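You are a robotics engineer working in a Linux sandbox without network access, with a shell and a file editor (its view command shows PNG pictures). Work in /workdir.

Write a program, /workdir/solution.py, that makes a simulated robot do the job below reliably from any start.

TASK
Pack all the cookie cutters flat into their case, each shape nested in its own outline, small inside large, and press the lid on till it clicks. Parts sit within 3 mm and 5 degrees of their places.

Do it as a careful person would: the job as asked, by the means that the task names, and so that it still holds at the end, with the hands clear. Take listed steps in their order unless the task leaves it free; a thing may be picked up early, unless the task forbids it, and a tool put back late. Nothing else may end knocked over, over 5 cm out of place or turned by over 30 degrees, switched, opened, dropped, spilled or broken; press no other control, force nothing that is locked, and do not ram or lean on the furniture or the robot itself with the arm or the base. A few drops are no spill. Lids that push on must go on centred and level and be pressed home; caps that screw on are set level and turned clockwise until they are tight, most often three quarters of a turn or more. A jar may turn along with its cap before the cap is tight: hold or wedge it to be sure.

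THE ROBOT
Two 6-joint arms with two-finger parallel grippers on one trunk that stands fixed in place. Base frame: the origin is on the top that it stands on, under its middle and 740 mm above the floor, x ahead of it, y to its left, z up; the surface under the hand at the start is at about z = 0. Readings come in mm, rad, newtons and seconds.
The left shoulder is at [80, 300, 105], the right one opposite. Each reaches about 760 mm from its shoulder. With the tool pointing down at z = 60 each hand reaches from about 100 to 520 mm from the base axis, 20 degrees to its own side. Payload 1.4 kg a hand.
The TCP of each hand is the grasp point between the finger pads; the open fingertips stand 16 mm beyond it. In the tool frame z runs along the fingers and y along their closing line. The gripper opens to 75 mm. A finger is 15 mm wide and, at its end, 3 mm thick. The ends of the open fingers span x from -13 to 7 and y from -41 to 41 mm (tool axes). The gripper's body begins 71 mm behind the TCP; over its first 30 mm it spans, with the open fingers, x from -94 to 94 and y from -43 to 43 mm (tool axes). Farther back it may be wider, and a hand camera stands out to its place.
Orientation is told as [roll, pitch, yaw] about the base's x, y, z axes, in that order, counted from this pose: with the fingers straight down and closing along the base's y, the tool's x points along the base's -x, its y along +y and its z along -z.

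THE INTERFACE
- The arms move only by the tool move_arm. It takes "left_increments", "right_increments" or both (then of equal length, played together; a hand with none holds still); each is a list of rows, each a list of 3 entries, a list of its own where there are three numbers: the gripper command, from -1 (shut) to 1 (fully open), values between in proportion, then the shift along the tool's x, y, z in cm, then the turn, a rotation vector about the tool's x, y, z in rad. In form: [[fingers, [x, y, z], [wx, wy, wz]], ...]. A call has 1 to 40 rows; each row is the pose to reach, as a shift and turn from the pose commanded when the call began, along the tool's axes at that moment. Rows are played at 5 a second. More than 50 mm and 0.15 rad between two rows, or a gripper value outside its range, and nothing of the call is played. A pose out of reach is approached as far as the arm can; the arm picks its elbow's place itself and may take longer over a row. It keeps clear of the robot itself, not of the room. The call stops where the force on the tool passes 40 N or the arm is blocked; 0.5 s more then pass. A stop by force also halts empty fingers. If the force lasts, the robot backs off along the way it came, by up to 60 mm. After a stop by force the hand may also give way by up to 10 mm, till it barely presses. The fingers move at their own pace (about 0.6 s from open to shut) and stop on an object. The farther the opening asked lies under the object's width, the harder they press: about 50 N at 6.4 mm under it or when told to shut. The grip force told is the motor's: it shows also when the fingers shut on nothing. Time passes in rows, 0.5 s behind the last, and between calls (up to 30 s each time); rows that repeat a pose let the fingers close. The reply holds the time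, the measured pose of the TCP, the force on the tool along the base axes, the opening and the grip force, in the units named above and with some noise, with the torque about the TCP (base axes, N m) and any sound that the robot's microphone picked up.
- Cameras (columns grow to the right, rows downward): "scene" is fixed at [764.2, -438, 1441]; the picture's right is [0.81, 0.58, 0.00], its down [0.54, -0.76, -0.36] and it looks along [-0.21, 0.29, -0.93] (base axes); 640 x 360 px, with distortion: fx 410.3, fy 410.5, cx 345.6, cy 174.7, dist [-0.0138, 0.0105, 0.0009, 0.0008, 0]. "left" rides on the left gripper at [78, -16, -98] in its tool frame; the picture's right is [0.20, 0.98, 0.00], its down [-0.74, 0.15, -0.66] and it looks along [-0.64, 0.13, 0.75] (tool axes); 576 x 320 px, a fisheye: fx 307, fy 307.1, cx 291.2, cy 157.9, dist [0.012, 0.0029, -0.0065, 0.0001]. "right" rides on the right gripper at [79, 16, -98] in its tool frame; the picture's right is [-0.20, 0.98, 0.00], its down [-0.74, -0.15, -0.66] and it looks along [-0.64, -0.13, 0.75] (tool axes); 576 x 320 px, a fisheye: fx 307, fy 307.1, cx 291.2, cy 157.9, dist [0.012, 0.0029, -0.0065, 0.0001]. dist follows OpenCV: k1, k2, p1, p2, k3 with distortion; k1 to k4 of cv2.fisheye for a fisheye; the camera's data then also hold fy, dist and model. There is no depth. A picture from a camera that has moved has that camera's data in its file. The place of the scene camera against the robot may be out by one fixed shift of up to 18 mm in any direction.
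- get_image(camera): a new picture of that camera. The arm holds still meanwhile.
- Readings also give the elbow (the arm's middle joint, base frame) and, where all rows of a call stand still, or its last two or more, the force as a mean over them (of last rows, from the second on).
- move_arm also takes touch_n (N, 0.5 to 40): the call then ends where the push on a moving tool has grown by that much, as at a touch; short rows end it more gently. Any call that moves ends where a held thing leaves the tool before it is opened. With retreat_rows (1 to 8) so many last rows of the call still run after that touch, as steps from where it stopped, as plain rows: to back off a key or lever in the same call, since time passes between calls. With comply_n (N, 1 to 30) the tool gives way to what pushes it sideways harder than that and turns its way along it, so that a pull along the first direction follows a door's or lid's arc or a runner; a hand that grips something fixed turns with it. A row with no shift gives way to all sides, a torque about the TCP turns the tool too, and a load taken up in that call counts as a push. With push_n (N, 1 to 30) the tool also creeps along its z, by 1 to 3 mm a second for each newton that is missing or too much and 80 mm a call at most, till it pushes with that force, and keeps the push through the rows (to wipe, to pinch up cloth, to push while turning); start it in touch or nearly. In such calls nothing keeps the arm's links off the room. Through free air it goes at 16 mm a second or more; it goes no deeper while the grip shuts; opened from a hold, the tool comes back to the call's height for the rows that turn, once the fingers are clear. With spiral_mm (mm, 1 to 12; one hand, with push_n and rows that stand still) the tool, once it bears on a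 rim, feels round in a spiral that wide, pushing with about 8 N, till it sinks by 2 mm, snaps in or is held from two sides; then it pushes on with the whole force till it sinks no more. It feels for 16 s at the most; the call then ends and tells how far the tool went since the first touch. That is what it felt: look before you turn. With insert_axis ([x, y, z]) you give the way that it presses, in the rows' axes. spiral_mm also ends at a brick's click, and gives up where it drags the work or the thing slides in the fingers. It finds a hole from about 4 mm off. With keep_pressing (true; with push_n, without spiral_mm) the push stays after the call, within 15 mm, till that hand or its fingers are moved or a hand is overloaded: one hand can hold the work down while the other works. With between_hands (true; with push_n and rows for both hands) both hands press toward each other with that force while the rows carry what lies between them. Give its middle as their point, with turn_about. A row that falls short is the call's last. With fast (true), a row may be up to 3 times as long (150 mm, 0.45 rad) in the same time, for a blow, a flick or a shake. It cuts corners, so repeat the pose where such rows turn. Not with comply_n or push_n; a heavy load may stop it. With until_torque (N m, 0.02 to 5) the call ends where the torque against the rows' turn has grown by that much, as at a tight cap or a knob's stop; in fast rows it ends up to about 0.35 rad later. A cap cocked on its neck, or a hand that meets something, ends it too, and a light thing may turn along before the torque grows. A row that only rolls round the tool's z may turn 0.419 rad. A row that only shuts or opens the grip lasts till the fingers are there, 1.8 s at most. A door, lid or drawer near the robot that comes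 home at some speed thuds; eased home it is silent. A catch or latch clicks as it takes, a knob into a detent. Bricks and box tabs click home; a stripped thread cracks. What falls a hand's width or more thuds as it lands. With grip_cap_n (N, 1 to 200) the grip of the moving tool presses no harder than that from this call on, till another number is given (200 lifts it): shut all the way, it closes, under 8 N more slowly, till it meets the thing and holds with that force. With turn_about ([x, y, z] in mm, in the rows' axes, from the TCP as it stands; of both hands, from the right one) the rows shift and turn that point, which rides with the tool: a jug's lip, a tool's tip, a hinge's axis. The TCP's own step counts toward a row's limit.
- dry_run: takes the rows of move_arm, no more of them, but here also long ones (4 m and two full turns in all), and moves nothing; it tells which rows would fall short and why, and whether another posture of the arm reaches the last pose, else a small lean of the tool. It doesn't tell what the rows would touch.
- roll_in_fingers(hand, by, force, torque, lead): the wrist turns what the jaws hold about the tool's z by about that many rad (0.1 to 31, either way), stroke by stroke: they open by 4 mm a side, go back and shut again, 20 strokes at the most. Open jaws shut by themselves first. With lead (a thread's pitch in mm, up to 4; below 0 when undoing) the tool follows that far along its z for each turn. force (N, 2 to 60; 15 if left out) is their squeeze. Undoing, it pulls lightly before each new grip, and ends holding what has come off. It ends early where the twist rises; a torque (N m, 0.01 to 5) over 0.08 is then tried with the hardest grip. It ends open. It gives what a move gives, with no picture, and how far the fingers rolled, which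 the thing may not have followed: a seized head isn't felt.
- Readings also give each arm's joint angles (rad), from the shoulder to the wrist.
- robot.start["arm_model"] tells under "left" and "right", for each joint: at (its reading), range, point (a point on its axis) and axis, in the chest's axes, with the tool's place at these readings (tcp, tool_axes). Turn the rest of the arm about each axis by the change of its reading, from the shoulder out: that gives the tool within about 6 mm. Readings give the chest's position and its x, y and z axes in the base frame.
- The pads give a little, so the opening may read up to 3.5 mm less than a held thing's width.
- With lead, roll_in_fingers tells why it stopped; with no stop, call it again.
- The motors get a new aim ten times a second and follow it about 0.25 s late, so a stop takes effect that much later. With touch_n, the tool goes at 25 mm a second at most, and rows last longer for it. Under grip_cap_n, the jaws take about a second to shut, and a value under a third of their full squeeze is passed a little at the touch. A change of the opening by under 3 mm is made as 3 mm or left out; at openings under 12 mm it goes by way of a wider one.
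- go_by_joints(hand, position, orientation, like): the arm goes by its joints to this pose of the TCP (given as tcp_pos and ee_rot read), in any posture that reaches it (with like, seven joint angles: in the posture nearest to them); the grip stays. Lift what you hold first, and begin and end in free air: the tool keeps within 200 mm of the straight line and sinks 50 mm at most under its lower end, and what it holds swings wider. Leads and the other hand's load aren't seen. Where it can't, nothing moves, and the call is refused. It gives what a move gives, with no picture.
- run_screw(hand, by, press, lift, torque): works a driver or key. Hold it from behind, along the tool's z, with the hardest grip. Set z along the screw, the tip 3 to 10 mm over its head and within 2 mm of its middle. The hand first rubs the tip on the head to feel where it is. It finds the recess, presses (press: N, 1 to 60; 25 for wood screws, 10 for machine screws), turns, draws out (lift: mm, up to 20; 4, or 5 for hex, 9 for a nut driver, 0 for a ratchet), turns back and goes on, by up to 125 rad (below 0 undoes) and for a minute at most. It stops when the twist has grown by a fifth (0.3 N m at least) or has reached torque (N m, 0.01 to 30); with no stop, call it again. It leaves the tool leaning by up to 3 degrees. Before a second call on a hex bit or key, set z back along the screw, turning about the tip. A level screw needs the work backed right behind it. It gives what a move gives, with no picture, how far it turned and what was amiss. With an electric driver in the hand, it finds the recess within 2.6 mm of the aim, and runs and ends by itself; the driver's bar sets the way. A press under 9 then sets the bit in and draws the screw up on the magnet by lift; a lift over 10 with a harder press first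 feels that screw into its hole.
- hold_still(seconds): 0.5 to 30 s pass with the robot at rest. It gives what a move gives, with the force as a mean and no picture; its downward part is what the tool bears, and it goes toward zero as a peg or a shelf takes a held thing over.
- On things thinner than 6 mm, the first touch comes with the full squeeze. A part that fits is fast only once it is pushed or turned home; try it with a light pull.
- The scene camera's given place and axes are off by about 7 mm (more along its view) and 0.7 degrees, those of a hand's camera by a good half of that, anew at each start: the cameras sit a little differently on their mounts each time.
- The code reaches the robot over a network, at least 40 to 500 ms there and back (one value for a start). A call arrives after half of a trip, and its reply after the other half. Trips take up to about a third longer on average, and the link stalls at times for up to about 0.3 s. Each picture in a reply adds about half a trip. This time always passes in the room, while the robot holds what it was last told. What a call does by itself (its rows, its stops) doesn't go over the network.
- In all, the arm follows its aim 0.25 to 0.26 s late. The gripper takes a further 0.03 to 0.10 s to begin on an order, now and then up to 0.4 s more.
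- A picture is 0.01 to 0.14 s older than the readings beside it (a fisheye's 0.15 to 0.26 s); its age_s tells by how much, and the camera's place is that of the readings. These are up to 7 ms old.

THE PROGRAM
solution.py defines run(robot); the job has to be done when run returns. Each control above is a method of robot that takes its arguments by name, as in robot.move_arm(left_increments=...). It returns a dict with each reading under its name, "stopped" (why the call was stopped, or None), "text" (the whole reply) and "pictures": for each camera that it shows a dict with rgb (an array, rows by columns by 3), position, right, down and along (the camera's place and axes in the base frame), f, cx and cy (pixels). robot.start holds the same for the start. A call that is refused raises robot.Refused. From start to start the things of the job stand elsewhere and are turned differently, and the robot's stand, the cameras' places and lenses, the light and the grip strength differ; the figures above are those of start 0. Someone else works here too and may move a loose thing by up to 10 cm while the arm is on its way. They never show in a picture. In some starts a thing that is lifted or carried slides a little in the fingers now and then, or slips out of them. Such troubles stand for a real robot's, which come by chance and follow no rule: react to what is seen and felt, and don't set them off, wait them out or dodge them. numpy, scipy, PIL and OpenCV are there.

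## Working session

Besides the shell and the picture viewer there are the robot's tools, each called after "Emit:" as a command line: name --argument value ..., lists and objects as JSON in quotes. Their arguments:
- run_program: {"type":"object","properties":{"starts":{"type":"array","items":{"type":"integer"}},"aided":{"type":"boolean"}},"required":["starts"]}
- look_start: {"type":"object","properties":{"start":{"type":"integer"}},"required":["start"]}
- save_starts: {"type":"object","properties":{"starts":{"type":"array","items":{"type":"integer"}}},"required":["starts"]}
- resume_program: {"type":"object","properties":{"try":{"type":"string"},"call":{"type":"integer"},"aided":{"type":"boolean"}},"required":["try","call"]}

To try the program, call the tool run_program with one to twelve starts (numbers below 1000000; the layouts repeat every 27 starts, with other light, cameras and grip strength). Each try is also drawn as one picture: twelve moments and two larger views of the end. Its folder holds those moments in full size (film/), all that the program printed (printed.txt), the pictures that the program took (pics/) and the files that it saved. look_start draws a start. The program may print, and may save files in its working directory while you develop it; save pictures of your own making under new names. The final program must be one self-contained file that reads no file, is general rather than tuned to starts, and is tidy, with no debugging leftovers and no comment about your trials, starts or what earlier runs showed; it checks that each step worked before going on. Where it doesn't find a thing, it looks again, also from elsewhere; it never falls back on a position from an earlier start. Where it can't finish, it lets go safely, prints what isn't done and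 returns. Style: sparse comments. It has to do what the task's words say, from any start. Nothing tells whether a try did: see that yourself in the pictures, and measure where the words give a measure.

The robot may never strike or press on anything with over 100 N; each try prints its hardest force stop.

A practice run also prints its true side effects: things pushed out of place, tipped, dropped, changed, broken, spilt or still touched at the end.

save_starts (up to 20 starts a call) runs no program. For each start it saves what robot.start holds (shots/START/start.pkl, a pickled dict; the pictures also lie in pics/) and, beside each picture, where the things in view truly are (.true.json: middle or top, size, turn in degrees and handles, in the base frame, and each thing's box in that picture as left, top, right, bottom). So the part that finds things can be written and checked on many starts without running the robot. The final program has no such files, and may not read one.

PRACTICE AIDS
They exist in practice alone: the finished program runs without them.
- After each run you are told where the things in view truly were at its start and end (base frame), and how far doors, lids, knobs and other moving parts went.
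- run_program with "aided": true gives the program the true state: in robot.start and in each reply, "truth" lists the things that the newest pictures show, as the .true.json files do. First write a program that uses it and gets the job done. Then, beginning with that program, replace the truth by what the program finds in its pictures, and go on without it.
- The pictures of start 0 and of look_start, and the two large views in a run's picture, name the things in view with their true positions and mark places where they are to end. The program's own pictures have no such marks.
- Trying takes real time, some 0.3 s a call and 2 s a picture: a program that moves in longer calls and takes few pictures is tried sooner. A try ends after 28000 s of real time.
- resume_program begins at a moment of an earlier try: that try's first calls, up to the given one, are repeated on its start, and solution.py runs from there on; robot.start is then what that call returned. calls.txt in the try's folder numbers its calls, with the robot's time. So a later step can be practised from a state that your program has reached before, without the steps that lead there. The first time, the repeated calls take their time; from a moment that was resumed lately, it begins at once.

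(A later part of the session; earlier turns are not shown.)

```bash
cd /workdir && cat src/70_hand.py
```

```text
# ---------------------------------------------------------------- seeing and handling

ROUGH = (8, 8, 6, 4, 3, 2, 2)


class Worker:
    """One arm at work, with what it knows of the table. The other arm stays folded."""

    def __init__(self, robot):
        self.robot, self.table = robot, Table()
        self.arm, self.idle = Arm(robot, 'left'), Arm(robot, 'right')
        self.main = self.plan = self.goal = self.held = self.sight = None
        self.held_width = self.attempts = 0

    @property
    def grasp(self):
        """The held thing in the tool's frame; sight has it in the camera's."""
        return self.arm.mount() @ self.sight

    def survey(self, picture=None):
        picture = picture or self.robot.get_image(camera='scene')['pictures']['scene']
        balls = np.vstack([POLE] + [arm.balls(arm.q) for arm in (self.arm, self.idle)])
        self.table.update(TopView(View(picture), balls))
        if isinstance(self.held, Lid):
            self.table.lid = None
        log('survey', ' '.join(f'{c.level}{(c.shape or "")[:2]}' for c in self.table.loose), self.table.shift())  #D

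    def fold(self, arm, radius):
        arm.anchor()
        goal = hand_pose(*arm.chain.base[:2] + (radius, 0), 100, 0, 0)
        if not arm.follow([arm.angles(blend(arm.tool(), goal, s)) for s in np.linspace(0, 1, 6)[1:]]):
            print(f'The {arm.side} arm did not fold all the way.')

    def prepare(self):
        """Folds both arms out of the view, chooses the one nearer to the case and calibrates it there."""
        table = self.table
        if self.main is None:
            self.survey(self.robot.start['pictures']['scene'])
            for radius in (210, 170):
                for arm in (self.arm, self.idle):
                    self.fold(arm, radius)
                self.survey()
                if table.case is not None:
                    break
            else:
                raise Trouble('the case was not found')
            self.arm, self.idle = sorted((self.arm, self.idle), key=lambda arm: norm(arm.chain.base - table.case[:3, 3]))
            self.main = self.arm
            self.fold(self.idle, 175)
        told = table.case[:2, 3]
        self.calibrate()
        if norm(table.case[:2, 3] - told) < 45:
            table.shifts.append(table.case[:2, 3] - told)
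        for place in [cutter.place for cutter in table.loose] + [table.lid] * (table.lid is not None):
            place[:2, 3] += table.shift()
        self.survey()

    def calibrate(self):
        """Looks at the case from three sides, which tells how the arm's readings are off."""
        self.plan = Planner(self.arm, self.idle, self.table)
        self.find_case(fresh=True)
        for roll in (1.3, -1.3):
            if self.go_to_first(self.plan.viewpoints(apply(self.table.case, (0, 0, CASE_FLOOR)), [roll], [85, 110])):
                self.see_case(self.look(), wide=True)

    def change_arms(self):
        if not self.go_to_first([hand_pose(*self.arm.chain.base[:2] + (radius, 0), 100, 0, 0) for radius in (175, 210)]):
            raise Trouble('the arm could not be folded')
        self.arm, self.idle = self.idle, self.arm
        for cutter in self.table.loose:
            cutter.shape = None
        self.calibrate()

    def nearer_to_idle(self, thing):
        at = thing.place[:2, 3]
        return self.arm is self.main and norm(at - self.idle.chain.base[:2]) < norm(at - self.arm.chain.base[:2])

    def move(self, path, **options):
        if not self.arm.follow(path, **options):
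            raise Trouble('the arm was stopped')

    def travel(self, path):
        self.move(path)
        self.arm.anchor()

    def climb(self):
        path = self.plan.climb(self.arm.q)[1:]
        if path:
            self.move(path, step=18)
        if not self.arm.sure:
            self.arm.anchor()

    def way_to(self, q, onward=()):
        """A clear way to the joint angles that the robot has agreed to, or None."""
        if not self.arm.sure:
            self.climb()
        self.goal = self.arm.tool(([q] + list(onward))[-1])
        for path in itertools.islice(self.plan.routes(self.arm.q, q), 12):
            objection = self.arm.objection(path + list(onward))
            if objection != 'way':
                return None if objection else path
        return None

    def go_to_first(self, poses):
        for T in poses[:16]:
            path = self.way_to(self.arm.angles(T))
            if path:
                self.travel(path)
                return True
        return False

    def go_and_look(self, target, attempt, **options):
        """Takes a picture of a point, from a different side at each attempt."""
        rolls = [(0, .8, -.8, 1.6, -1.6), (.8, 1.6), (-.8, -1.6), (0,)][attempt % 4]
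        if self.held is None:
            self.arm.opening = 75.
        if not (self.go_to_first(self.plan.viewpoints(target, rolls, **options))
                or self.go_to_first(self.plan.viewpoints(target))):
            log('no viewpoint', target)  #D
        return self.look()

    def stand_back(self, attempt):
        """Takes a scene picture with the arm out of the way, to one side or the other."""
        swings = np.array([-1.2, .7, -.5, 0])[[attempt % 2, 2, 3]] * np.sign(-self.arm.chain.base[1])
        self.go_to_first([hand_pose(*self.arm.chain.base[:2] + 200 * unit_at(swing), 110, swing, 0) for swing in swings])
        self.survey()

    def look(self):
        arm, view = self.arm, self.arm.look()
        if not arm.tips_seen and self.held is None and arm.width > 45:
            arm.tips_seen = arm.find_fingertips(view)
            log('tips', arm.tips_seen, arm.state[9:12])  #D
        return view

    def contents(self, case):
        return [(cutter.body, case @ cutter.place) for nest in self.table.nests.values() for cutter in nest[-1:]]

    def load_in_view(self):
        return [] if self.held is None else [(self.held.body, self.sight)]

    def see_case(self, view, wide=False, fresh=False):
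        """The case in the camera's frame, or None."""
        body, start = case_body(), inv(self.arm.camera()) @ self.table.case

        def fit_from(T, reach):
            T = view.slide(body, T, reach, self.load_in_view() + self.contents(T)) if reach else T
            return view.fit(body, T, (15, 15, 15, .08, .08, .1), ROUGH, self.load_in_view() + self.contents(T))

        fit = fit_from(start, 0)
        if fresh or not fit.good(.62, 60):
            turns = np.arange(4) * PI / 2 if wide and not any(self.table.nests.values()) else [0]
            fits = [fit_from(start @ flat(0, 0, turn + more), 80 if wide else 40)
                    for turn in turns for more in ((0, .14, -.14) if wide else [0])]
            fit = best_fit(fits + [fit], 50)
        log('case', fit.share, fit.count, twist(inv(start) @ fit.place) * [1, 1, 1, 1e3, 1e3, 1e3], quiet=True)  #D
        if not fit.good(.5, 50):
            return None
        self.table.case, self.table.trust['case'] = self.arm.learn('case', fit, fresh), .68
        return fit.place

    def find_case(self, fresh=False):
        for attempt in range(5):
            view = self.go_and_look(apply(self.table.case, (0, 0, CASE_FLOOR)), attempt, heights=(110, 150))
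            if self.see_case(view, True, fresh) is not None:
                return
            self.table.trust['case'] = .35
            self.stand_back(attempt)
        raise Trouble('the case was not found')

    def match_cutter(self, view, level, near, radius, foot):
        """The best fit and the shape of a cutter of that size that lies on the table or, with a foot over 0, on a thing."""
        table, camera = self.table, self.arm.camera()
        case = inv(camera) @ table.case
        others = self.contents(case) + [(case_body(), case)] if foot else []
        packed = [apply(table.case, c.place[:3, 3])[:2] for nest in table.nests.values() for c in nest if c.level == level]

        def covers(xy):
            if not foot:
                return table.covers(xy, 6)
            return sum((norm(xy - at) < 34 - NEST_STEP * level for at in packed), ~table.covers(xy, 45)) > 0

        def best(starts, spread):
            fits = [(view.fit(cutter_body(shape, level), inv(camera) @ T, spread, others=others), shape) for shape, T in starts]
            return max(fits, key=lambda f: f[0].share * (f[0].count > 30), default=(Fit(None, 0, 0, None), None))

        guesses = view.guess_cutters(camera, level, table.missing(level), near, radius, foot, covers)
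        fit, shape = best(guesses[:6], (8, 8, 5, .04, .04, .2))
        if guesses and not fit.good(.72):
            tilts = [pose(HEIGHT * UP + z * UP, np.r_[turn, 0]) @ pose(-HEIGHT * UP)
                     for z in (5, 18) for turn in np.vstack([[0, 0], circle(.33, 6)])]
            fit, shape = best([(shape, T @ tilt) for shape, T in guesses[:3] for tilt in tilts], (10, 10, 10, .2, .2, .2))
        log('spot', level, near, foot, shape, fit.share, fit.count)  #D
        return fit, shape

    def spot_cutter(self, view, level, near, radius):
        """The cutter of that size that shows around a point, or None. The table takes note of it."""
        table = self.table
        for foot in (0., CASE_RIDGE)[:1 + table.covers(near, radius)]:
            fit, shape = self.match_cutter(view, level, near, radius, foot)
            if fit.good(.72):
                break
        else:
            return None
        cutter = Cutter(level, None, shape)
        self.note(cutter, fit, fresh=True)
        for old in [c for c in table.loose if c.level == level]:
            if old.shape == shape or norm((old.place - cutter.place)[:2, 3]) < 32:
                table.loose.remove(old)
                if not old.shape and not foot:
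                    table.shifts.append(table.shift() + (cutter.place - old.place)[:2, 3])
        table.loose.append(cutter)
        return cutter

    def note(self, cutter, fit, fresh=False):
        place = self.arm.camera() @ fit.place
        if abs(place[2, 3]) < 5 + 10 * fresh and tilt_of(place) < .08 and not self.table.covers(place[:2, 3]):
            self.arm.learn('thing', fit, fresh)
            place = self.arm.camera() @ fit.place
        cutter.place = levelled(place, place[2, 3]) if tilt_of(place) < .06 else place

    def see_again(self, cutter):
        view, back = self.look(), inv(self.arm.camera())
        others = self.contents(back @ self.table.case) + [(case_body(), back @ self.table.case)]
        for slide in (False, True):
            start = view.slide(cutter.body, back @ cutter.place, 30) if slide else back @ cutter.place
            fit = view.fit(cutter.body, start, (8, 8, 6, .04, .04, .1), ROUGH, others)
            log('again', fit.share, fit.count, twist(inv(back @ cutter.place) @ fit.place) * [1, 1, 1, 1e3, 1e3, 1e3], quiet=True)  #D
            if fit.good(.62 if slide else .7):
                return self.note(cutter, fit)
        trouble, cutter.shape = Trouble(f'the {cutter} is not where it was'), None
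        raise trouble

    def see_held(self, view, case=None, known=True):
        """Measures how the thing sits in the fingers. A faint picture does not overrule a known pose."""
        body, start = self.held.body, self.sight
        others = [] if case is None else self.contents(case) + [(case_body(), case)]
        fit = view.fit(body, start, (4, 4, 4, .08, .08, .1), ROUGH, others)
        if not fit.good(.78):
            pad = inv(self.arm.mount()) @ PAD
            starts = [view.slide(body, pad @ pose(turn=(0, turn, 0)) @ inv(pad) @ start, 30)
                      for turn in (0, .2, -.2, .4, -.4)]
            starts += [pad @ flat(0, 0, turn, 6) @ inv(pad) @ start for turn in (0, .08, -.08)]
            for _ in range(2):
                fit = best_fit([view.fit(body, T, (8, 8, 8, .2, .2, .2), ROUGH, others) for T in starts] + [fit])
                starts = [fit.place]
            steady = view.fit(body, start, (.1, .1, .1, .002, .002, .002), (2, 2), others)
            log('steady', steady.share, fit.share, quiet=True)  #D
            if known and steady.share > max(fit.share - .17, .3):
                return
        log('held', fit.share, fit.count, twist(inv(start) @ fit.place) * [1, 1, 1, 1e3, 1e3, 1e3], quiet=True)  #D
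        if not fit.good(.55):
            raise Trouble(f'the {self.held} does not show in the fingers')
        self.sight = fit.place

    def holds(self):
        """Whether the thing is still in the fingers."""
        if self.held_width > 20 and self.arm.width < 8:
            return False
        try:
            self.see_held(self.look())
        except Trouble:
            return self.arm.width > 8
        return True

    def hover(self, thing, grips):
        """Goes to just over the first grip that has a clear way, and returns that grip or None."""
        for grip in grips:
            goal = self.arm.angles(thing.place @ inv(grip.open) @ grip.back)
            path = self.way_to(self.plan.lifted(goal, 34), [goal])
            if path:
                log('pick', str(thing), thing.place[:3, 3], 'cost', grip.cost, 'q', goal * 1000, 'tilt', tilt_of(inv(grip.open) @ DOWN), grip.opening)  #D
                self.arm.opening = grip.opening
                self.travel(path)
                return grip
        return None

    def reach(self, thing, grips, see):
        """Sets the open fingers about a thing. grips() plans for its place, and see() measures that anew."""
        arm, plan = self.arm, self.plan
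        for _ in range(2):
            grip = self.hover(thing, grips())
            if grip is None:
                return None
            see(thing)
            goal = arm.angles(thing.place @ inv(grip.open) @ grip.back)
            off = norm((arm.tool() - arm.tool(goal))[:2, 3])
            if arm.chain.margin(goal) > .018 and off < (5 if grip.dip else 30):
                break
        if arm.chain.margin(goal) < .018 or off > 30:
            raise Trouble(f'the {thing} is not where it was')
        if off > 8:
            self.move([plan.lifted(goal, 34)], step=12)
        self.move([plan.lifted(goal, rise) for rise in (28, 19, 10, 0)], step=12)
        see(thing)
        tolerance = np.array([2, 2, 1.2, .05, .05, 1 if thing.shape in ('round', 'lid') else .06])
        if grip.back[2, 3]:
            arm.trim(inv(grip.back) @ grip.open, thing.place, tolerance * [3, 1.5, 2, 2, 2, 2], 2)
            self.glide(thing.place @ inv(grip.open), -grip.back[2, 3])
            tolerance *= 2
        log('at grasp', arm.miss(grip.open, thing.place) * [1, 1, 1, 1e3, 1e3, 1e3])  #D
        arm.trim(grip.open, thing.place, tolerance, 0 if grip.dip else 4)
        log('at grasp', arm.miss(grip.open, thing.place) * [1, 1, 1, 1e3, 1e3, 1e3])  #D
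        if norm(arm.miss(grip.open, thing.place) / tolerance) > 2.6:
            self.back_off(grip)
            raise Trouble(f'the fingers did not get down beside the {thing}')
        return grip

    def glide(self, goal, length):
        """Goes the last stretch along the fingers in steps, each making up for the miss of the one before."""
        arm, lead = self.arm, np.zeros(3)
        for left in np.r_[np.linspace(length - 9, 0, int(length / 7)), 0, 0]:
            stop = goal @ pose((0, 0, -left))
            self.move([arm.angles(pose(lead) @ stop)], step=6, free=False)
            miss = (stop - arm.tool())[:3, 3]
            log('glide', miss, miss @ stop[:3, 2], arm.q[2])  #D
            if left == 0 and miss @ stop[:3, 2] < 1.2 and miss[2] > -2:
                break
            lead += .75 * miss
            lead -= stop[:3, 2] * (lead @ stop[:3, 2]) / 2

    def back_off(self, grip):
        arm = self.arm
        arm.grip(grip.opening)
        if grip.back[2, 3]:
            self.move([arm.angles(arm.tool() @ grip.back)], step=6, free=False)

    def shut(self, thing, grip, force):
        arm = self.arm
        if grip.dip:  # the wrist leans down, so that the upper pad closes on the rim before the lower one can rise
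            arm.play([np.r_[arm.aim[:3], arm.motor[3] + grip.dip, arm.aim[4:]]])
            log('dipped', arm.miss(grip.open, thing.place) * [1, 1, 1, 1e3, 1e3, 1e3])  #D
        arm.grip(0, grip_cap_n=force)
        log('take', str(thing), grip.width, arm.width, arm.miss(grip.open, thing.place)[:3])  #D
        if not -7 < arm.width - grip.width < 5:
            self.back_off(grip)
            raise Trouble(f'the fingers missed the {thing}')

    def pick(self, thing, grips, see):
        """Takes a thing, lifts it and looks how it sits. False if there is no way to it."""
        arm, grip = self.arm, self.reach(thing, grips, see)
        if grip is None:
            return False
        self.shut(thing, grip, 200. if thing.shape == 'lid' else 18.)
        self.held, self.sight, self.held_width, self.attempts = thing, inv(arm.mount()) @ grip.shut, arm.width, 0
        self.plan.carry(grip.shut, thing.outline)
        self.table.remove(thing)
        self.climb()
        self.see_held(self.look(), known=False)
        self.plan.carry(self.grasp, thing.outline)
        return True

    def let_go(self, rise=34.):
        arm, self.held = self.arm, None
        self.plan.carry()
        arm.grip(arm.width + 14)
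        self.move([self.plan.lifted(arm.q, rise * s) for s in (.3, .6, 1)], step=12)

    def free_places(self, radius):
        """Spots of bare table in easy reach, with room for a thing of that radius."""
        table, base = self.table, self.main.chain.base[:2]
        xy = base + np.vstack([circle(r, int(r / 6)) for r in range(240, 580, 35)])
        inner = morph(table.top.top, cv2.MORPH_ERODE, 2 * radius + 40)
        xy = xy[inner[cell(xy - table.shift())] & (norm(xy) > radius + 110) & (xy[:, 0] > base[0])
                & (norm(xy - self.arm.chain.base[:2]) < 580) & (norm(xy - self.idle.tool()[:2, 3]) > radius + 130)]
        room = table.room(np.c_[xy, np.zeros(len(xy))], ['table']) - radius
        return xy[room > 18], room[room > 18]

    def set_aside(self, handy):
        """Stands the held thing on a free spot, if possible in a pose that is handy for the next grip."""
        arm, plan, thing = self.arm, self.plan, self.held
        now, options = arm.tool() @ self.grasp, []
        xy, room = self.free_places(thing.radius)
        costs = 40 / room + norm(xy - now[:2, 3]) / 200 + np.abs(norm(xy - self.main.chain.base[:2]) - 380) / 100
        for k in np.argsort(costs)[:24]:
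            for yaw in np.arange(12) * PI / 6:
                place = flat(*xy[k], yaw)
                options.append((costs[k] + plan.rate(place @ inv(self.grasp), arm.width + 14), place))
        places = [place for cost, place in sorted(options, key=lambda o: o[0]) if cost < np.inf]
        plan.carry()
        best = list(itertools.islice(filter(handy, places[:24]), 1))
        plan.carry(self.grasp, thing.outline)
        for place in best + places[:12]:
            path = self.way_to(plan.lifted(arm.angles(place @ inv(self.grasp)), 36))
            if path:
                break
        else:
            raise Trouble(f'there is no free spot for the {thing}')
        log('aside', place[:2, 3], len(best))  #D
        self.travel(path)
        if not self.holds():
            raise Trouble(f'the {thing} has slipped out')
        goal = arm.angles(place @ inv(self.grasp))
        self.move([plan.lifted(goal, rise) for rise in (20, 10, 0)], step=10, free=False)
        log('put down', arm.miss(self.grasp, place) * [1, 1, 1, 1e3, 1e3, 1e3])  #D
        self.table.add(thing, levelled(arm.tool() @ self.grasp))
        self.let_go()

    def recover(self):
        """Gets back to a known state after a trouble."""
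        arm, table, thing = self.arm, self.table, self.held
        if self.plan is None:
            return
        self.plan.shunned += [] if self.goal is None else [self.goal]
        if thing is not None:
            arm.grip(0)
            if not self.holds():
                print(f'The {thing} has slipped out of the fingers.')
                table.add(thing if thing.shape == 'lid' else Cutter(thing.level, None), levelled(arm.tool() @ self.grasp))
                self.held = None
                self.plan.carry()
        self.climb()
        self.survey()

    def persist(self, step, tries):
        """Repeats a step that went wrong."""
        for attempt in range(tries):
            try:
                if attempt:
                    self.recover()
                return step()
            except (Trouble, self.robot.Refused) as trouble:
                log('TROUBLE', trouble)  #D
                if attempt == tries - 1:
                    raise Trouble(trouble)
                print(f'Trying again: {trouble}.')

    def let_go_safely(self):
        try:
            self.persist(lambda: self.held is None or self.set_aside(lambda place: True), 3)
        except Trouble:
            height = (self.arm.tool() @ self.grasp)[2, 3]
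            self.arm.follow([self.plan.lifted(self.arm.q, -height * s) for s in (.3, .6, 1)], step=8, free=False)
            self.arm.grip(75)
            self.held = None
        if self.plan is not None:
            self.arm.follow(self.plan.climb(self.arm.q), step=18)
```

```bash
cd /workdir && cat src/75_pack.py src/80_lid.py src/90_run.py
```

```text
class Packer(Worker):
    """Packs the cutters from the smallest on, each larger one lowered over those in its pocket."""

    def __init__(self, robot):
        super().__init__(robot)
        self.redone = dict.fromkeys(POCKETS, 0)

    def fit_packed(self, view, case, cutter, spread, reaches=(6, 4, 3, 2, 2), shift=np.eye(4)):
        others = [(c.body, case @ c.place) for c in self.table.nests[cutter.shape] if c is not cutter]
        others += self.load_in_view() + [(case_body(), case)]
        return view.fit(cutter.body, case @ cutter.place @ shift, spread, reaches, others)

    def seek_packed(self, view, case, cutter):
        """Fits a cutter that lies flat in its pocket, but may have been pushed."""
        spread = (3, 3, .3, .008, .008, .08)
        fit = self.fit_packed(view, case, cutter, spread)
        shifts = [flat(*xy) for xy in np.r_[circle(4, 6), circle(8, 10)]] + [flat(0, 0, .2), flat(0, 0, -.2)]
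        if not fit.good(.72):
            fit = best_fit([fit] + [self.fit_packed(view, case, cutter, spread, shift=T) for T in shifts], 20)
        return fit

    def see_inner(self, view, case, cutter):
        """Measures a packed cutter that the held one partly hides, the more so the lower it is."""
        high = (inv(case) @ self.sight)[2, 3] > CASE_FLOOR + HEIGHT + 9
        fit = self.seek_packed(view, case, cutter) if high else self.fit_packed(view, case, cutter, (2, 2, .3, .008, .008, .05))
        steady = self.fit_packed(view, case, cutter, (.1, .1, .1, .002, .002, .002), (2, 2))
        log('  nest', cutter.level, high, fit.share, steady.share, fit.count, twist(inv(self.table.seat(cutter.shape)) @ inv(case) @ fit.place) * [1, 1, 1, 1e3, 1e3, 1e3], quiet=True)  #D
        if fit.good(min(max(steady.share + .17, .5), .75), 20):
            cutter.place = levelled(inv(case) @ fit.place, CASE_FLOOR)
        elif high and not steady.good(.3, 10):
            raise Trouble(f'the {cutter} does not show in its pocket')

    def see_pocket(self, seat, over_nest):
        """Where the held cutter has to go: on its seat, or else round the one that stands there."""
        view, cutter, before = self.look(), self.held, self.table.case
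        case = self.see_case(view)
        self.see_held(view, case)
        if case is None or gap(before, self.table.case)[0] > 20:
            raise Trouble('the case is not where it was')
        if over_nest:
            inner = self.table.nests[cutter.shape][-1]
            self.see_inner(view, case, inner)
            turn = wrap(yaw_of(inner.place) - yaw_of(seat), 2 * PI / SYMMETRY[cutter.shape])
            seat = flat(*inner.place[:2, 3], yaw_of(seat) + turn, CASE_FLOOR)
        goal = self.arm.camera() @ case @ seat
        if cutter.shape == 'round':
            goal = goal @ flat(0, 0, yaw_of(inv(goal) @ self.arm.tool() @ self.grasp))
        return goal

    def line_up(self, seat, over_nest, height):
        """Holds the cutter a little above a height, such that the shoulder alone lowers it onto its goal there."""
        arm, cutter = self.arm, self.held
        tolerance = np.array([.55, .55, 2.2, .035, .035, 1 if cutter.shape == 'round' else .022])
        threaded = bool(self.table.nests[cutter.shape]) and not over_nest
        for attempt in range(9):
            goal = raised(self.see_pocket(seat, over_nest), height)
            rise = arm.miss(self.grasp, goal)[2]
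            stop = arm.swung(goal, np.clip(rise, 4.5, 6))
            miss = arm.miss(self.grasp, stop)
            log('line up', height, rise, miss * [1, 1, 1, 1e3, 1e3, 1e3], norm(miss / tolerance))  #D
            if norm(miss / tolerance / [1, 1, 1.5, 2, 2, 1]) < 1.15 + .15 * attempt:
                return goal
            if self.plan.rate(goal @ inv(self.grasp), arm.width, [cutter.shape], 0) == np.inf:
                raise Trouble(f'the {cutter} sits too badly in the fingers')
            if rise < 2.5:
                arm.sink(self.grasp, stop)
            if attempt % 3 == 2:
                arm.anchor()
            if not threaded and (norm(miss[:2]) > 5 or miss[2] > 8 or norm(miss[3:]) > .08):
                self.move([arm.angles(raised(stop, 4) @ inv(self.grasp))], step=8)
            arm.trim(self.grasp, stop, tolerance, 4 + int(max(miss[2], 0) / 6))
        raise Trouble(f'the {cutter} could not be lined up')

    def pass_rim(self, seat, over_nest, rim):
        """Lowers the held cutter past a rim of that height."""
        arm = self.arm
        for _ in range(3):
            goal = self.line_up(seat, over_nest, rim - 1)
            arm.sink(self.grasp, raised(goal, -min(3.5, rim - 1.5)))
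            miss = arm.miss(self.grasp, self.see_pocket(seat, over_nest))
            log('passed', rim, miss * [1, 1, 1, 1e3, 1e3, 1e3])  #D
            if miss[2] + 20 * norm(miss[3:5]) < max(rim - .3, 4) and norm(miss[:2]) < 2.5:
                return
            arm.sink(self.grasp, raised(goal, 5))
            if over_nest:
                self.move([arm.angles(raised(goal, 25) @ inv(self.grasp))], step=8)
        raise Trouble(f'the {self.held} does not go in')

    def centre_nest(self, seat):
        """Steers the held cutter past its seat, so that its wall pushes a stray one inside it to the middle."""
        cutter = self.held
        inner = max(self.table.nests[cutter.shape], key=lambda c: norm((c.place - seat)[:2, 3]))
        off = (inner.place - seat)[:2, 3]
        if norm(off) > 1.7:
            play = (NEST_STEP - WALL) * (inner.level - cutter.level)
            log('SHEPHERD', str(inner), off)  #D
            self.line_up(flat(*-unit(off) * (play - .7)) @ seat, False, CASE_RIDGE - CASE_FLOOR + 1)
            inner.place = flat(*-off + .7 * unit(off)) @ inner.place

    def insert(self):
        """Sets the held cutter into its pocket. False if this grip does not allow it."""
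        arm, plan, table, cutter = self.arm, self.plan, self.table, self.held
        if arm is not self.main or not table.due(cutter) or tilt_of(self.grasp @ DOWN) > .5 or arm.width < 15:
            return False
        seats = [table.seat(cutter.shape, k) for k in range(SYMMETRY[cutter.shape])]
        costs = [plan.rate_fine(table.case @ seat @ inv(self.grasp), arm.width + 14, [cutter.shape]) for seat in seats]
        for seat in (seats[k] for k in np.argsort(costs)[:8] if costs[k] < np.inf):
            goal = arm.angles(table.case @ seat @ inv(self.grasp))
            path = self.way_to(plan.lifted(goal, HEIGHT + 15), [goal])
            if path:
                break
            plan.shunned.append(self.goal)
        else:
            return False
        self.travel(path)
        if table.nests[cutter.shape]:
            self.pass_rim(seat, True, HEIGHT)
            self.centre_nest(seat)
        try:
            self.pass_rim(seat, False, CASE_RIDGE - CASE_FLOOR if cutter.level == 0 else 2.5)
        except Trouble:
            miss = arm.miss(self.grasp, table.case @ seat)
            log('LOW trouble', miss)  #D
            if arm.width < self.held_width - 12 or norm(miss[:2]) > 3 or miss[2] > 12:
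                raise
        cutter.place = levelled(inv(table.case) @ arm.tool() @ self.grasp, CASE_FLOOR)
        table.nests[cutter.shape].append(cutter)
        self.let_go()
        self.check_nest(cutter.shape, at_hand=True)
        return True

    def off_seat(self, cutter):
        """A packed cutter's distance from its seat in mm, and its turn or lean in degrees."""
        off = inv(self.table.seat(cutter.shape)) @ cutter.place
        turn = wrap(yaw_of(off), 2 * PI / SYMMETRY[cutter.shape]) * (cutter.shape != 'round')
        return norm(off[:3, 3]), np.degrees(max(abs(turn), tilt_of(off), abs(off[2, 3]) / 30))

    def measure_nest(self, view, case, nest):
        """How far each cutter of a nest is off its seat; nan for those that do not show."""
        outer, off = nest[-1], np.full((len(nest), 2), np.nan)
        lying, free = self.seek_packed(view, case, outer), self.fit_packed(view, case, outer, (4, 4, 4, .1, .1, .1))
        log('CHECK', str(outer), lying.share, free.share, twist(inv(case @ self.table.seat(outer.shape)) @ lying.place)[:2], twist(inv(case @ self.table.seat(outer.shape)) @ free.place)[:5] * [1, 1, 1, 1e3, 1e3])  #D
        if lying.good(max(.62, free.share - .12)):
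            outer.place = levelled(inv(case) @ lying.place, CASE_FLOOR)
            off[-1] = self.off_seat(outer)
        elif free.good(.75):
            outer.place = inv(case) @ free.place
            off[-1] = self.off_seat(outer)
        for k, cutter in reversed(list(enumerate(nest[:-1]))):
            fit = self.fit_packed(view, case, cutter, (1.5, 1.5, .3, .008, .008, .03), (4, 3, 2, 2))
            if fit.good(.6, 20):
                cutter.place = levelled(inv(case) @ fit.place, CASE_FLOOR)
                off[k] = self.off_seat(cutter)
        log('  inner', off.ravel())  #D
        return off

    def check_nest(self, shape, at_hand=False):
        """Looks at a nest, from more sides if in doubt, and marks a cutter that has to be set in anew."""
        table, nest, sights = self.table, self.table.nests[shape], []
        limit = np.minimum(np.array([2.3, 3.8]) * (1 + .1 * self.redone[shape]), (2.9, 4.8))
        if nest[-1].level > 0:  # the next larger cutter will centre this nest
            limit[0] = 4.5
        for attempt in range(-at_hand, 4):
            target = apply(table.case @ table.seat(shape), HEIGHT * UP)
            view = self.go_and_look(target, attempt) if attempt >= 0 else self.look()
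            case = self.see_case(view)
            if case is None:
                self.find_case()
                continue
            off = self.measure_nest(view, case, nest)
            if np.isfinite(off[-1]).all():
                sights.append(off)
                bad = np.ma.median(np.ma.masked_invalid(sights), axis=0).filled(0) > limit
                if not bad.any():
                    return
                if len(sights) == 3:
                    break
        self.redone[shape] += 1
        if not sights:
            cutter = table.unpack(shape)
            trouble, cutter.shape = Trouble(f'the {cutter} does not show in its pocket'), None
            raise trouble
        nest[np.argmax(bad[:, 1]) if bad[:, 1].any() else -1].faulty = True
        raise Trouble(f'the {nest[np.argmax(bad.any(1))]} is not on its seat')

    def find_cutter(self, spot):
        """Looks for the cutter that the table has at a spot. None if there is none."""
        near = spot.place[:2, 3]
        for attempt in range(3):
            view = self.go_and_look(np.r_[near, HEIGHT / 2], attempt)
            cutter = self.spot_cutter(view, spot.level, near, 40 + 40 * attempt)
            if cutter:
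                return cutter
        log('PHANTOM', str(spot), near)  #D
        self.table.remove(spot)
        self.table.empty_spots.append(spot)
        self.survey()
        return None

    def search(self, level):
        """Looks all over the table for a cutter, first where the scene picture does not show it bare."""
        table = self.table
        unknown = cv2.blur(np.float32(table.top.top & ~table.top.bare), (61, 61))
        targets = [xy for xy in GRID[::58, ::58].reshape(-1, 2)
                   if table.top.overhang[cell(xy)] < 30 and self.plan.polar(xy)[1] < 780]
        for xy in [table.case[:2, 3]] + sorted(targets, key=lambda xy: -unknown[cell(xy)]):
            view = self.go_and_look(np.r_[xy, HEIGHT / 2], len(self.plan.shunned), heights=(150, 200))
            self.spot_cutter(view, level, xy, 130)
            self.survey()
            spots = [c for c in table.loose if c.level == level]
            if spots:
                return spots
        table.empty_spots.clear()
        raise Trouble(f'a {SIZES[level]} cutter was not found')

    def take(self, spot):
        cutter, plan = spot if spot.shape else self.find_cutter(spot), self.plan
        return cutter is not None and (self.pick(cutter, lambda: plan.picks(cutter, cutter.place), self.see_again)
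                                       or self.pick(cutter, lambda: plan.pinches(cutter), self.see_again))

    def fetch(self, spot):
        """Takes a cutter or one that is in its way, with the other arm if need be."""
        cutter = spot if spot.shape else self.find_cutter(spot)
        if cutter is None or self.take(cutter):
            return
        near = [c for c in self.table.loose
                if c is not cutter and gap(c.place, cutter.place)[0] < c.radius + cutter.radius + 25]
        if any(self.take(other) for other in sorted(near, key=lambda c: c.level) if other in self.table.loose):
            return
        if self.nearer_to_idle(cutter):
            self.change_arms()
            if self.take(cutter):
                return
        trouble, cutter.shape = Trouble(f'there is no clear way to the {cutter}'), None
        raise trouble

    def next_cutter(self):
        """The cutter to take next: one that lies amiss in the case, else one of the smallest. None if all are in."""
        table = self.table
        strays = [c for c in table.loose if table.covers(c.place[:2, 3]) and table.missing(c.level)]
        if strays:
            return max(strays, key=lambda c: c.place[2, 3])
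        for shape, nest in table.nests.items():
            if any(cutter.faulty for cutter in nest):
                return table.unpack(shape)
        for level in (3, 2, 1, 0):
            if table.missing(level):
                spots = [c for c in table.loose if c.level == level] or self.search(level)
                return min(spots, key=lambda c: abs(self.plan.polar(c.place[:2, 3])[1] - 330) - 1000 * bool(c.shape))
        return None

    def stow(self):
        """Packs the held cutter, or else stands it aside for a better grip."""
        cutter, plan = self.held, self.plan
        self.attempts += 1
        if self.attempts > 1:
            self.find_case()
        if self.attempts > 2 or not self.insert():
            self.set_aside(lambda place: any(grip.cost < 50 for grip in plan.picks(cutter, place)))
            if self.attempts > 1 and self.table.nests[cutter.shape]:
                self.check_nest(cutter.shape)
        self.survey()

    def pack_next(self):
        """Packs one more cutter. True once all are in and have been looked over."""
        if self.held is None:
            if self.arm is not self.main:
                self.change_arms()
            cutter = self.next_cutter()
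            if cutter is None:
                for shape in POCKETS:
                    self.check_nest(shape)
                return True
            self.fetch(cutter)
        if self.held is not None:
            self.stow()
        return False

    def pack(self):
        if not any(self.persist(self.pack_next, 10) for _ in range(60)):
            raise Trouble('the cutters did not all go in')


class Closer(Packer):
    """Fetches the lid and presses it on."""

    def __init__(self, robot):
        super().__init__(robot)
        self.clicked = False

    def see_lid(self, lid, view=None, wide=False):
        view, back = view or self.look(), inv(self.arm.camera())
        start, others = back @ lid.place, [(case_body(), back @ self.table.case)] if lid.place[2, 3] < 8 else []
        fit = view.fit(lid.body, start, (15, 15, 4, .03, .03, .1), ROUGH, others)
        for height, lean in ((0, .08), (17, .2), (CASE_RIM, .2)):
            if fit.good(.7, 50) and not (wide and height == 0):
                break
            starts = [view.slide(lid.body, back @ levelled(lid.place, height) @ flat(0, 0, turn), 60)
                      for turn in np.arange(-5, 6) * .14]
            fit = max([view.fit(lid.body, T, (25, 25, 15, lean, lean, .1), ROUGH, others * (height == 0)) for T in starts] + [fit],
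                      key=lambda f: f.count)
        log('lid', fit.share, fit.count, twist(inv(start) @ fit.place) * [1, 1, 1, 1e3, 1e3, 1e3])  #D
        if not fit.good(.55, 50):
            self.table.trust['lid'] = .35
            raise Trouble('the lid is not where it was')
        place = self.arm.camera() @ fit.place
        if tilt_of(place) < .08 and (place[2, 3] < 10 or gap(place, self.table.case)[0] > 200):
            self.arm.learn('thing', fit, wide)
            place = self.arm.camera() @ fit.place
            place = levelled(place, np.clip(place[2, 3], -3, 3))
        self.table.add(lid, place)

    def find_lid(self):
        table = self.table
        for attempt in range(4):
            if table.lid is not None:
                lid = Lid(table.lid)
                try:
                    self.see_lid(lid, self.go_and_look(apply(lid.place, LID_TOP * UP), attempt, heights=(110, 150, 200)), True)
                    return lid
                except Trouble as trouble:
                    print(f'Looking again: {trouble}.')
            self.stand_back(attempt)
        raise Trouble('the lid was not found')

    def draw_in(self, lid):
        """Pinches the rim of a far lid's knob and slides the lid nearer. False if this arm cannot."""
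        arm, plan, home = self.arm, self.plan, self.main.chain.base[:2]
        grip = self.reach(lid, lambda: (g for g in plan.knob_pinches(lid.place)[:8] if plan.lane(lid.place, g, home)),
                          self.see_lid)
        if grip is None:
            return False
        lane = plan.lane(lid.place, grip, home)
        if lane:
            self.shut(lid, grip, 12.)
            arm.follow([arm.angles(T) for T in lane], step=16, free=False)
            self.table.lid = levelled(arm.tool() @ grip.shut)
            log('dragged', self.table.lid[:2, 3], arm.width, arm.tool()[2, 3] - lane[-1][2, 3])  #D
        self.back_off(grip)
        self.climb()
        return True

    def fetch_lid(self):
        """Ends with the lid held by an upright hand."""
        for _ in range(8):
            if self.held is not None:
                if self.attempts < 3 and tilt_of(self.grasp @ DOWN) < .36:
                    return
                self.set_aside(lambda place: any(tilt_of(g.open @ DOWN) < .2 for g in self.plan.knob_grips(place)[:1]))
            if self.arm is not self.main:
                self.change_arms()
            lid = self.find_lid()
            if self.pick(lid, lambda: self.plan.knob_grips(lid.place), self.see_lid) or self.draw_in(lid):
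                continue
            if self.nearer_to_idle(lid):
                self.change_arms()
                lid = self.find_lid()
                if self.draw_in(lid):
                    continue
            raise Trouble('the lid is out of reach')
        raise Trouble('the lid could not be brought near')

    def sight_case(self, seat):
        """The held lid hides the case, so this looks at it from either side."""
        arm, plan = self.arm, self.plan
        arm.loosen()
        over, seen = raised(seat, 16) @ inv(self.grasp), 0
        for side in (1, -1):
            shifts = [np.r_[distance * unit_at(side * angle), 0] for distance in (190, 160, 220) for angle in (1.4, 1.1, 1.7, .7)]
            poses = [pose(levelled(over @ DOWN)[:3, :3] @ (shift * [-1, 1, 1])) @ over for shift in shifts]
            if self.go_to_first([T for T in poses if plan.rate(T, arm.width) < 4]):
                view = self.look()
                self.see_held(view)
                seen += self.see_case(view, wide=True) is not None
        if not seen:
            raise Trouble('the case is not where it was')

    def seat_lid(self, corner):
        """Hooks a lowered corner of the lid over the case, draws it against the walls and levels the lid."""
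        arm, plan, table = self.arm, self.plan, self.table
        turns = [flat(0, 0, k * PI / 2, CASE_RIM) for k in range(4)]
        turn = min(turns, key=lambda T: plan.rate(table.case @ T @ inv(self.grasp), arm.width))
        self.sight_case(table.case @ turn)
        seat, way = table.case @ turn, np.r_[unit_at(PI / 4 + corner * PI / 2), 0]

        def lid_at(out, height, lean):
            return seat @ pose(out * way + height * UP, lean * np.cross(UP, way))

        if not self.go_to_first([lid_at(9, 20, .06) @ inv(self.grasp)]):
            raise Trouble('there is no clear way to the case')
        self.see_held(self.look())
        self.move([arm.angles(lid_at(9, 6, .06) @ inv(self.grasp))], step=8)
        tolerance = np.array([1.2, 1.2, 1, .012, .012, .006])
        for goal in (lid_at(9, 1.5, .06), lid_at(2, 1.5, .06)):
            arm.trim(self.grasp, goal, tolerance)
            log('seat', arm.miss(self.grasp, goal) * [1, 1, 1, 1e3, 1e3, 1e3])  #D
        for goal in (lid_at(-4, 1, .06), lid_at(-4, -3, .03), lid_at(-2, -8, 0)):
            self.move([arm.angles(goal @ inv(self.grasp))], step=4, free=False)
            log('seat', arm.miss(self.grasp, seat) * [1, 1, 1, 1e3, 1e3, 1e3])  #D
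        return seat

    def press_lid(self, seat):
        """Settles the lid with a wiggle, then presses harder and harder till it clicks."""
        arm = self.arm

        def press(q, force, step):
            order = arm.pressed(q, force)
            arm.play(arm.spaced([arm.aim, order], step, False) + [order])
            log('press', force, arm.miss(self.grasp, seat) * [1, 1, 1, 1e3, 1e3, 1e3], arm.reply[arm.side + '_force'], arm.heard)  #D
            self.clicked = 'snap' in arm.heard or 'click' in arm.heard

        arm.heard, rest = '', arm.angles(raised(seat, -8) @ inv(self.grasp))
        for turn in (0, .03, -.03, 0):
            press(rest + [0, 0, 0, 0, 0, turn], 5, 6)
        seated, rest = arm.miss(self.grasp, seat)[2] < -6.5, arm.q
        for force in (14, 20, 26, 32, 38, 46, 56):
            if seated and not self.clicked and arm.width > 20:
                press(rest, force, 9)
        arm.play(arm.spaced([arm.aim, arm.q], 14, False))
        if not self.clicked:
            raise Trouble('the lid did not click' if seated else 'the lid did not settle on the case')

    def close(self):
        if not self.clicked:
            self.fetch_lid()
            self.attempts += 1
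            self.press_lid(self.seat_lid(len(self.plan.shunned)))
        if self.held is not None:
            self.let_go(50)
        self.climb()
        lid = Lid(raised(self.table.case, CASE_RIM - 11))
        self.see_lid(lid, self.go_and_look(apply(lid.place, LID_TOP * UP), len(self.plan.shunned), heights=(150, 200)))
        log('END', twist(inv(self.table.case) @ lid.place))  #D
        if gap(lid.place, self.table.case)[0] > 45 or tilt_of(lid.place) > .06:
            raise Trouble('the lid does not lie level on the case')


def run(robot):
    job = Closer(robot)
    try:
        job.persist(job.prepare, 3)
        job.pack()
        job.persist(job.close, 12)
        print('The cutters are packed and the lid has clicked shut.')
    except Trouble as trouble:
        job.let_go_safely()
        left = [f'{SIZES[level]} {shape}' for level in range(4) for shape in job.table.missing(level)]
        print(f'Not done, as {trouble}. Not packed: {", ".join(left) or "none"}.',
              'The lid has clicked.' if job.clicked else 'The lid is not on.')
```

```bash
cd /workdir && cat dev/build.sh dev/harness.py dev/m1.py dev/m3.py dev/vw.py dev/pics.py dev/seq.py dev/lg.sh dev/score.py dev/ed.py; ls runs | tail -40
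```

```text
#!/bin/bash
cd /workdir; cat src/[0-9]*.py > dev/sol.py; cp dev/sol.py solution.py
[ -n "$1" ] && cat "$@" >> solution.py
python3 -m py_compile solution.py

import pickle, time, traceback
LOG=[]; LIMIT=900
class Spy:
    def __init__(s,robot): s.r=robot; s.start=robot.start; s.Refused=robot.Refused
    def __getattr__(s,name):
        def f(**kw):
            t=time.time()
            if len(LOG)>LIMIT: raise RuntimeError('call limit')
            try: r=getattr(s.r,name)(**kw)
            except s.Refused as e: LOG.append(dict(call=name,kw=kw,refused=str(e))); raise
            k=dict(r)
            if 'pictures' in k: k['pictures']={c:dict(p,rgb=cv2.imencode('.png',np.asarray(p['rgb']))[1]) for c,p in k['pictures'].items()}
            LOG.append(dict(call=name,kw=kw,r=k,dt=time.time()-t))
            if name=='get_image': log('#%d'%len(LOG),kw['camera'])
            return r
        return f
real_run=run
def run(robot):
    t=time.time()
    try: dev_main(Spy(robot))
    except Exception: log(traceback.format_exc()); print(traceback.format_exc()[-200:])
    finally:
        print('calls',len(LOG),'real',round(time.time()-t))
        if True:
            pickle.dump((robot.start,LOG),open('log.pkl','wb')); open('log.txt','w').write('\n'.join(LINES))
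LIMIT=1600
def dev_main(robot): real_run(robot)
LIMIT=330
def dev_main(robot):
    P=Closer(robot); P.prepare(); print('calls',len(LOG))
    def far():
        return [c for c in P.table.loose if P.plan.polar(c.place[:2,3])[1]>675 and not P.nearer_to_idle(c) and not getattr(c,'done',0)]
    def step():
        if P.held is None:
            if not far(): return True
            P.fetch(max(far(),key=lambda c:P.plan.polar(c.place[:2,3])[1]))
        if P.held is not None:
            c=P.held; print('got',c,P.arm.width); P.set_aside(lambda place:True); c.done=1; P.survey()
    for k in range(5):
        if P.persist(step,4): break
from tv import *
from replay import unpack
_c={}
def arm_view(run,n):
    if run not in _c: _c.clear(); _c[run]=load(run)
    st,L=_c[run]; r=unpack(L[n-1]['r']); side=L[n-1]['kw']['camera']
    last=next(e['r'] for e in L[n-1::-1] if 'left_tcp_pos' in e.get('r',{}))
    class R:
        start=st
        def get_image(s,camera): return r
    a=Arm(R(),side); a.read(last); a.q=a.motor
    return a,a.look(),r.get('truth')
"""pics.py RUN out n1 n2 ...: contact sheet of the pictures of those calls, with truth of a name"""
import pickle,sys,cv2,numpy as np
run,out=sys.argv[1:3]; ns=[int(a) for a in sys.argv[3:] if a.isdigit()]; name=[a for a in sys.argv[3:] if not a.isdigit()]
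st,L=pickle.load(open(f'/workdir/runs/{run}/log.pkl','rb')); ims=[]
for n in ns:
    r=L[n-1]['r']
    for c,p in r['pictures'].items():
        im=cv2.imdecode(p['rgb'],1)[...,::-1].copy(); im=cv2.resize(im,(576,320))
        cv2.putText(im,str(n),(5,20),0,.7,(255,255,255),2); ims.append(im)
    for t in r.get('truth',[]):
        if name and name[0] in t['name']: print(n,t['name'],t['centre'],t['yaw'],t['tilt'])
while len(ims)%2: ims.append(ims[0]*0)
cv2.imwrite(out,np.vstack([np.hstack(ims[k:k+2]) for k in range(0,len(ims),2)]))
"""seq.py RUN a b name: readings and truth of a thing for calls a..b"""
import pickle,sys,numpy as np
run,a,b,name=sys.argv[1],int(sys.argv[2]),int(sys.argv[3]),sys.argv[4]
st,L=pickle.load(open(f'/workdir/runs/{run}/log.pkl','rb'))
for n in range(a,min(b,len(L))+1):
    e=L[n-1]; r=e.get('r',{}); h='left' if any('left' in k or v=='left' for k,v in e['kw'].items() if isinstance(v,(str,list))) else 'right'
    T=[(*t['centre'],t['tilt']) for t in r.get('truth',[]) if name in t['name']]
    print(n,e['call'][:4],len(e['kw'].get(h+'_increments',[])),*([r[h+'_tcp_pos'],[int(1000*x) for x in np.array(r[h+'_joint angles'])[[1,3,4]]],r[h+'_finger_gap'],r[h+'_force'],r['stopped'] or ''] if h+'_tcp_pos' in r else []),*T)
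#!/bin/bash
for r in "$@"; do echo == $r; grep -v '^nudge\|^follow\|^#\|^case\|^held\|^steady\|^again\|^survey\|^at grasp\|^tips\|^  nest\|^line up\|^passed\|^spot\|^  inner' /workdir/runs/$r/log.txt | sed 's/  */ /g; s/^STOP.*stops so far/STOP/' | cut -c1-${W:-150}; done
"""score.py RUN...: true offsets of the cutters (aided runs), last sight of each"""
import pickle,sys,numpy as np
P={'star':(-45,45),'heart':(45,45),'round':(-45,-45),'square':(45,-45)}; S={'star':72,'heart':360,'round':1e-9,'square':90}
for run in sys.argv[1:]:
    st,L=pickle.load(open(f'/workdir/runs/{run}/log.pkl','rb')); o={}; case=None
    for e in L:
        T={t['name']:t for t in e.get('r',{}).get('truth',[])}
        case=T.get('cookie cutter case',case)
        for n,t in T.items():
            if n.endswith('cutter') and case:
                a=np.radians(case['yaw']); d=np.array(t['centre'][:2])-case['centre'][:2]; sh=n.split()[1]
                d=np.array([[np.cos(a),np.sin(a)],[-np.sin(a),np.cos(a)]])@d-P[sh]
                o[n]=(d,(t['yaw']-case['yaw']+S[sh]/2)%S[sh]-S[sh]/2,t['centre'][2],t['tilt'])
    print(run,'; '.join(f"{n[:2]}{n.split()[1][:2]} {d[0]:.0f},{d[1]:.0f} {y:.0f}d"+(f' z{z} t{t}' if abs(z-19)>1 or t>1 else '') for n,(d,y,z,t) in sorted(o.items(),key=lambda k:k[0].split()[::-1])))
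def sub(f,a,b,n=1):
    f='/workdir/src/'+f; s=open(f).read(); assert s.count(a)>=1,(f,a); open(f,'w').write(s.replace(a,b) if n==0 else s.replace(a,b,n))
def between(f,a,b,new):
    """replaces from the start of a up to the start of b"""
    f='/workdir/src/'+f; s=open(f).read(); i=s.index(a); j=s.index(b,i) if b else len(s); open(f,'w').write(s[:i]+new+s[j:])
017_start3
017_start6
018_start0
018_start14
018_start6
019_start0
020_start0
021_start26
021_start3
022_start0
022_start26
022_start6
023_start0
023_start26
023_start3
024_start54
024_start55
024_start56
024_start57
024_start60
024_start61
024_start66
024_start68
024_start69
024_start76
024_start78
024_start80
025_start60
026_start56
026_start60
027_start30
027_start33
027_start37
027_start38
027_start44
027_start48
027_start49
027_start57
027_start76
027_start84
```

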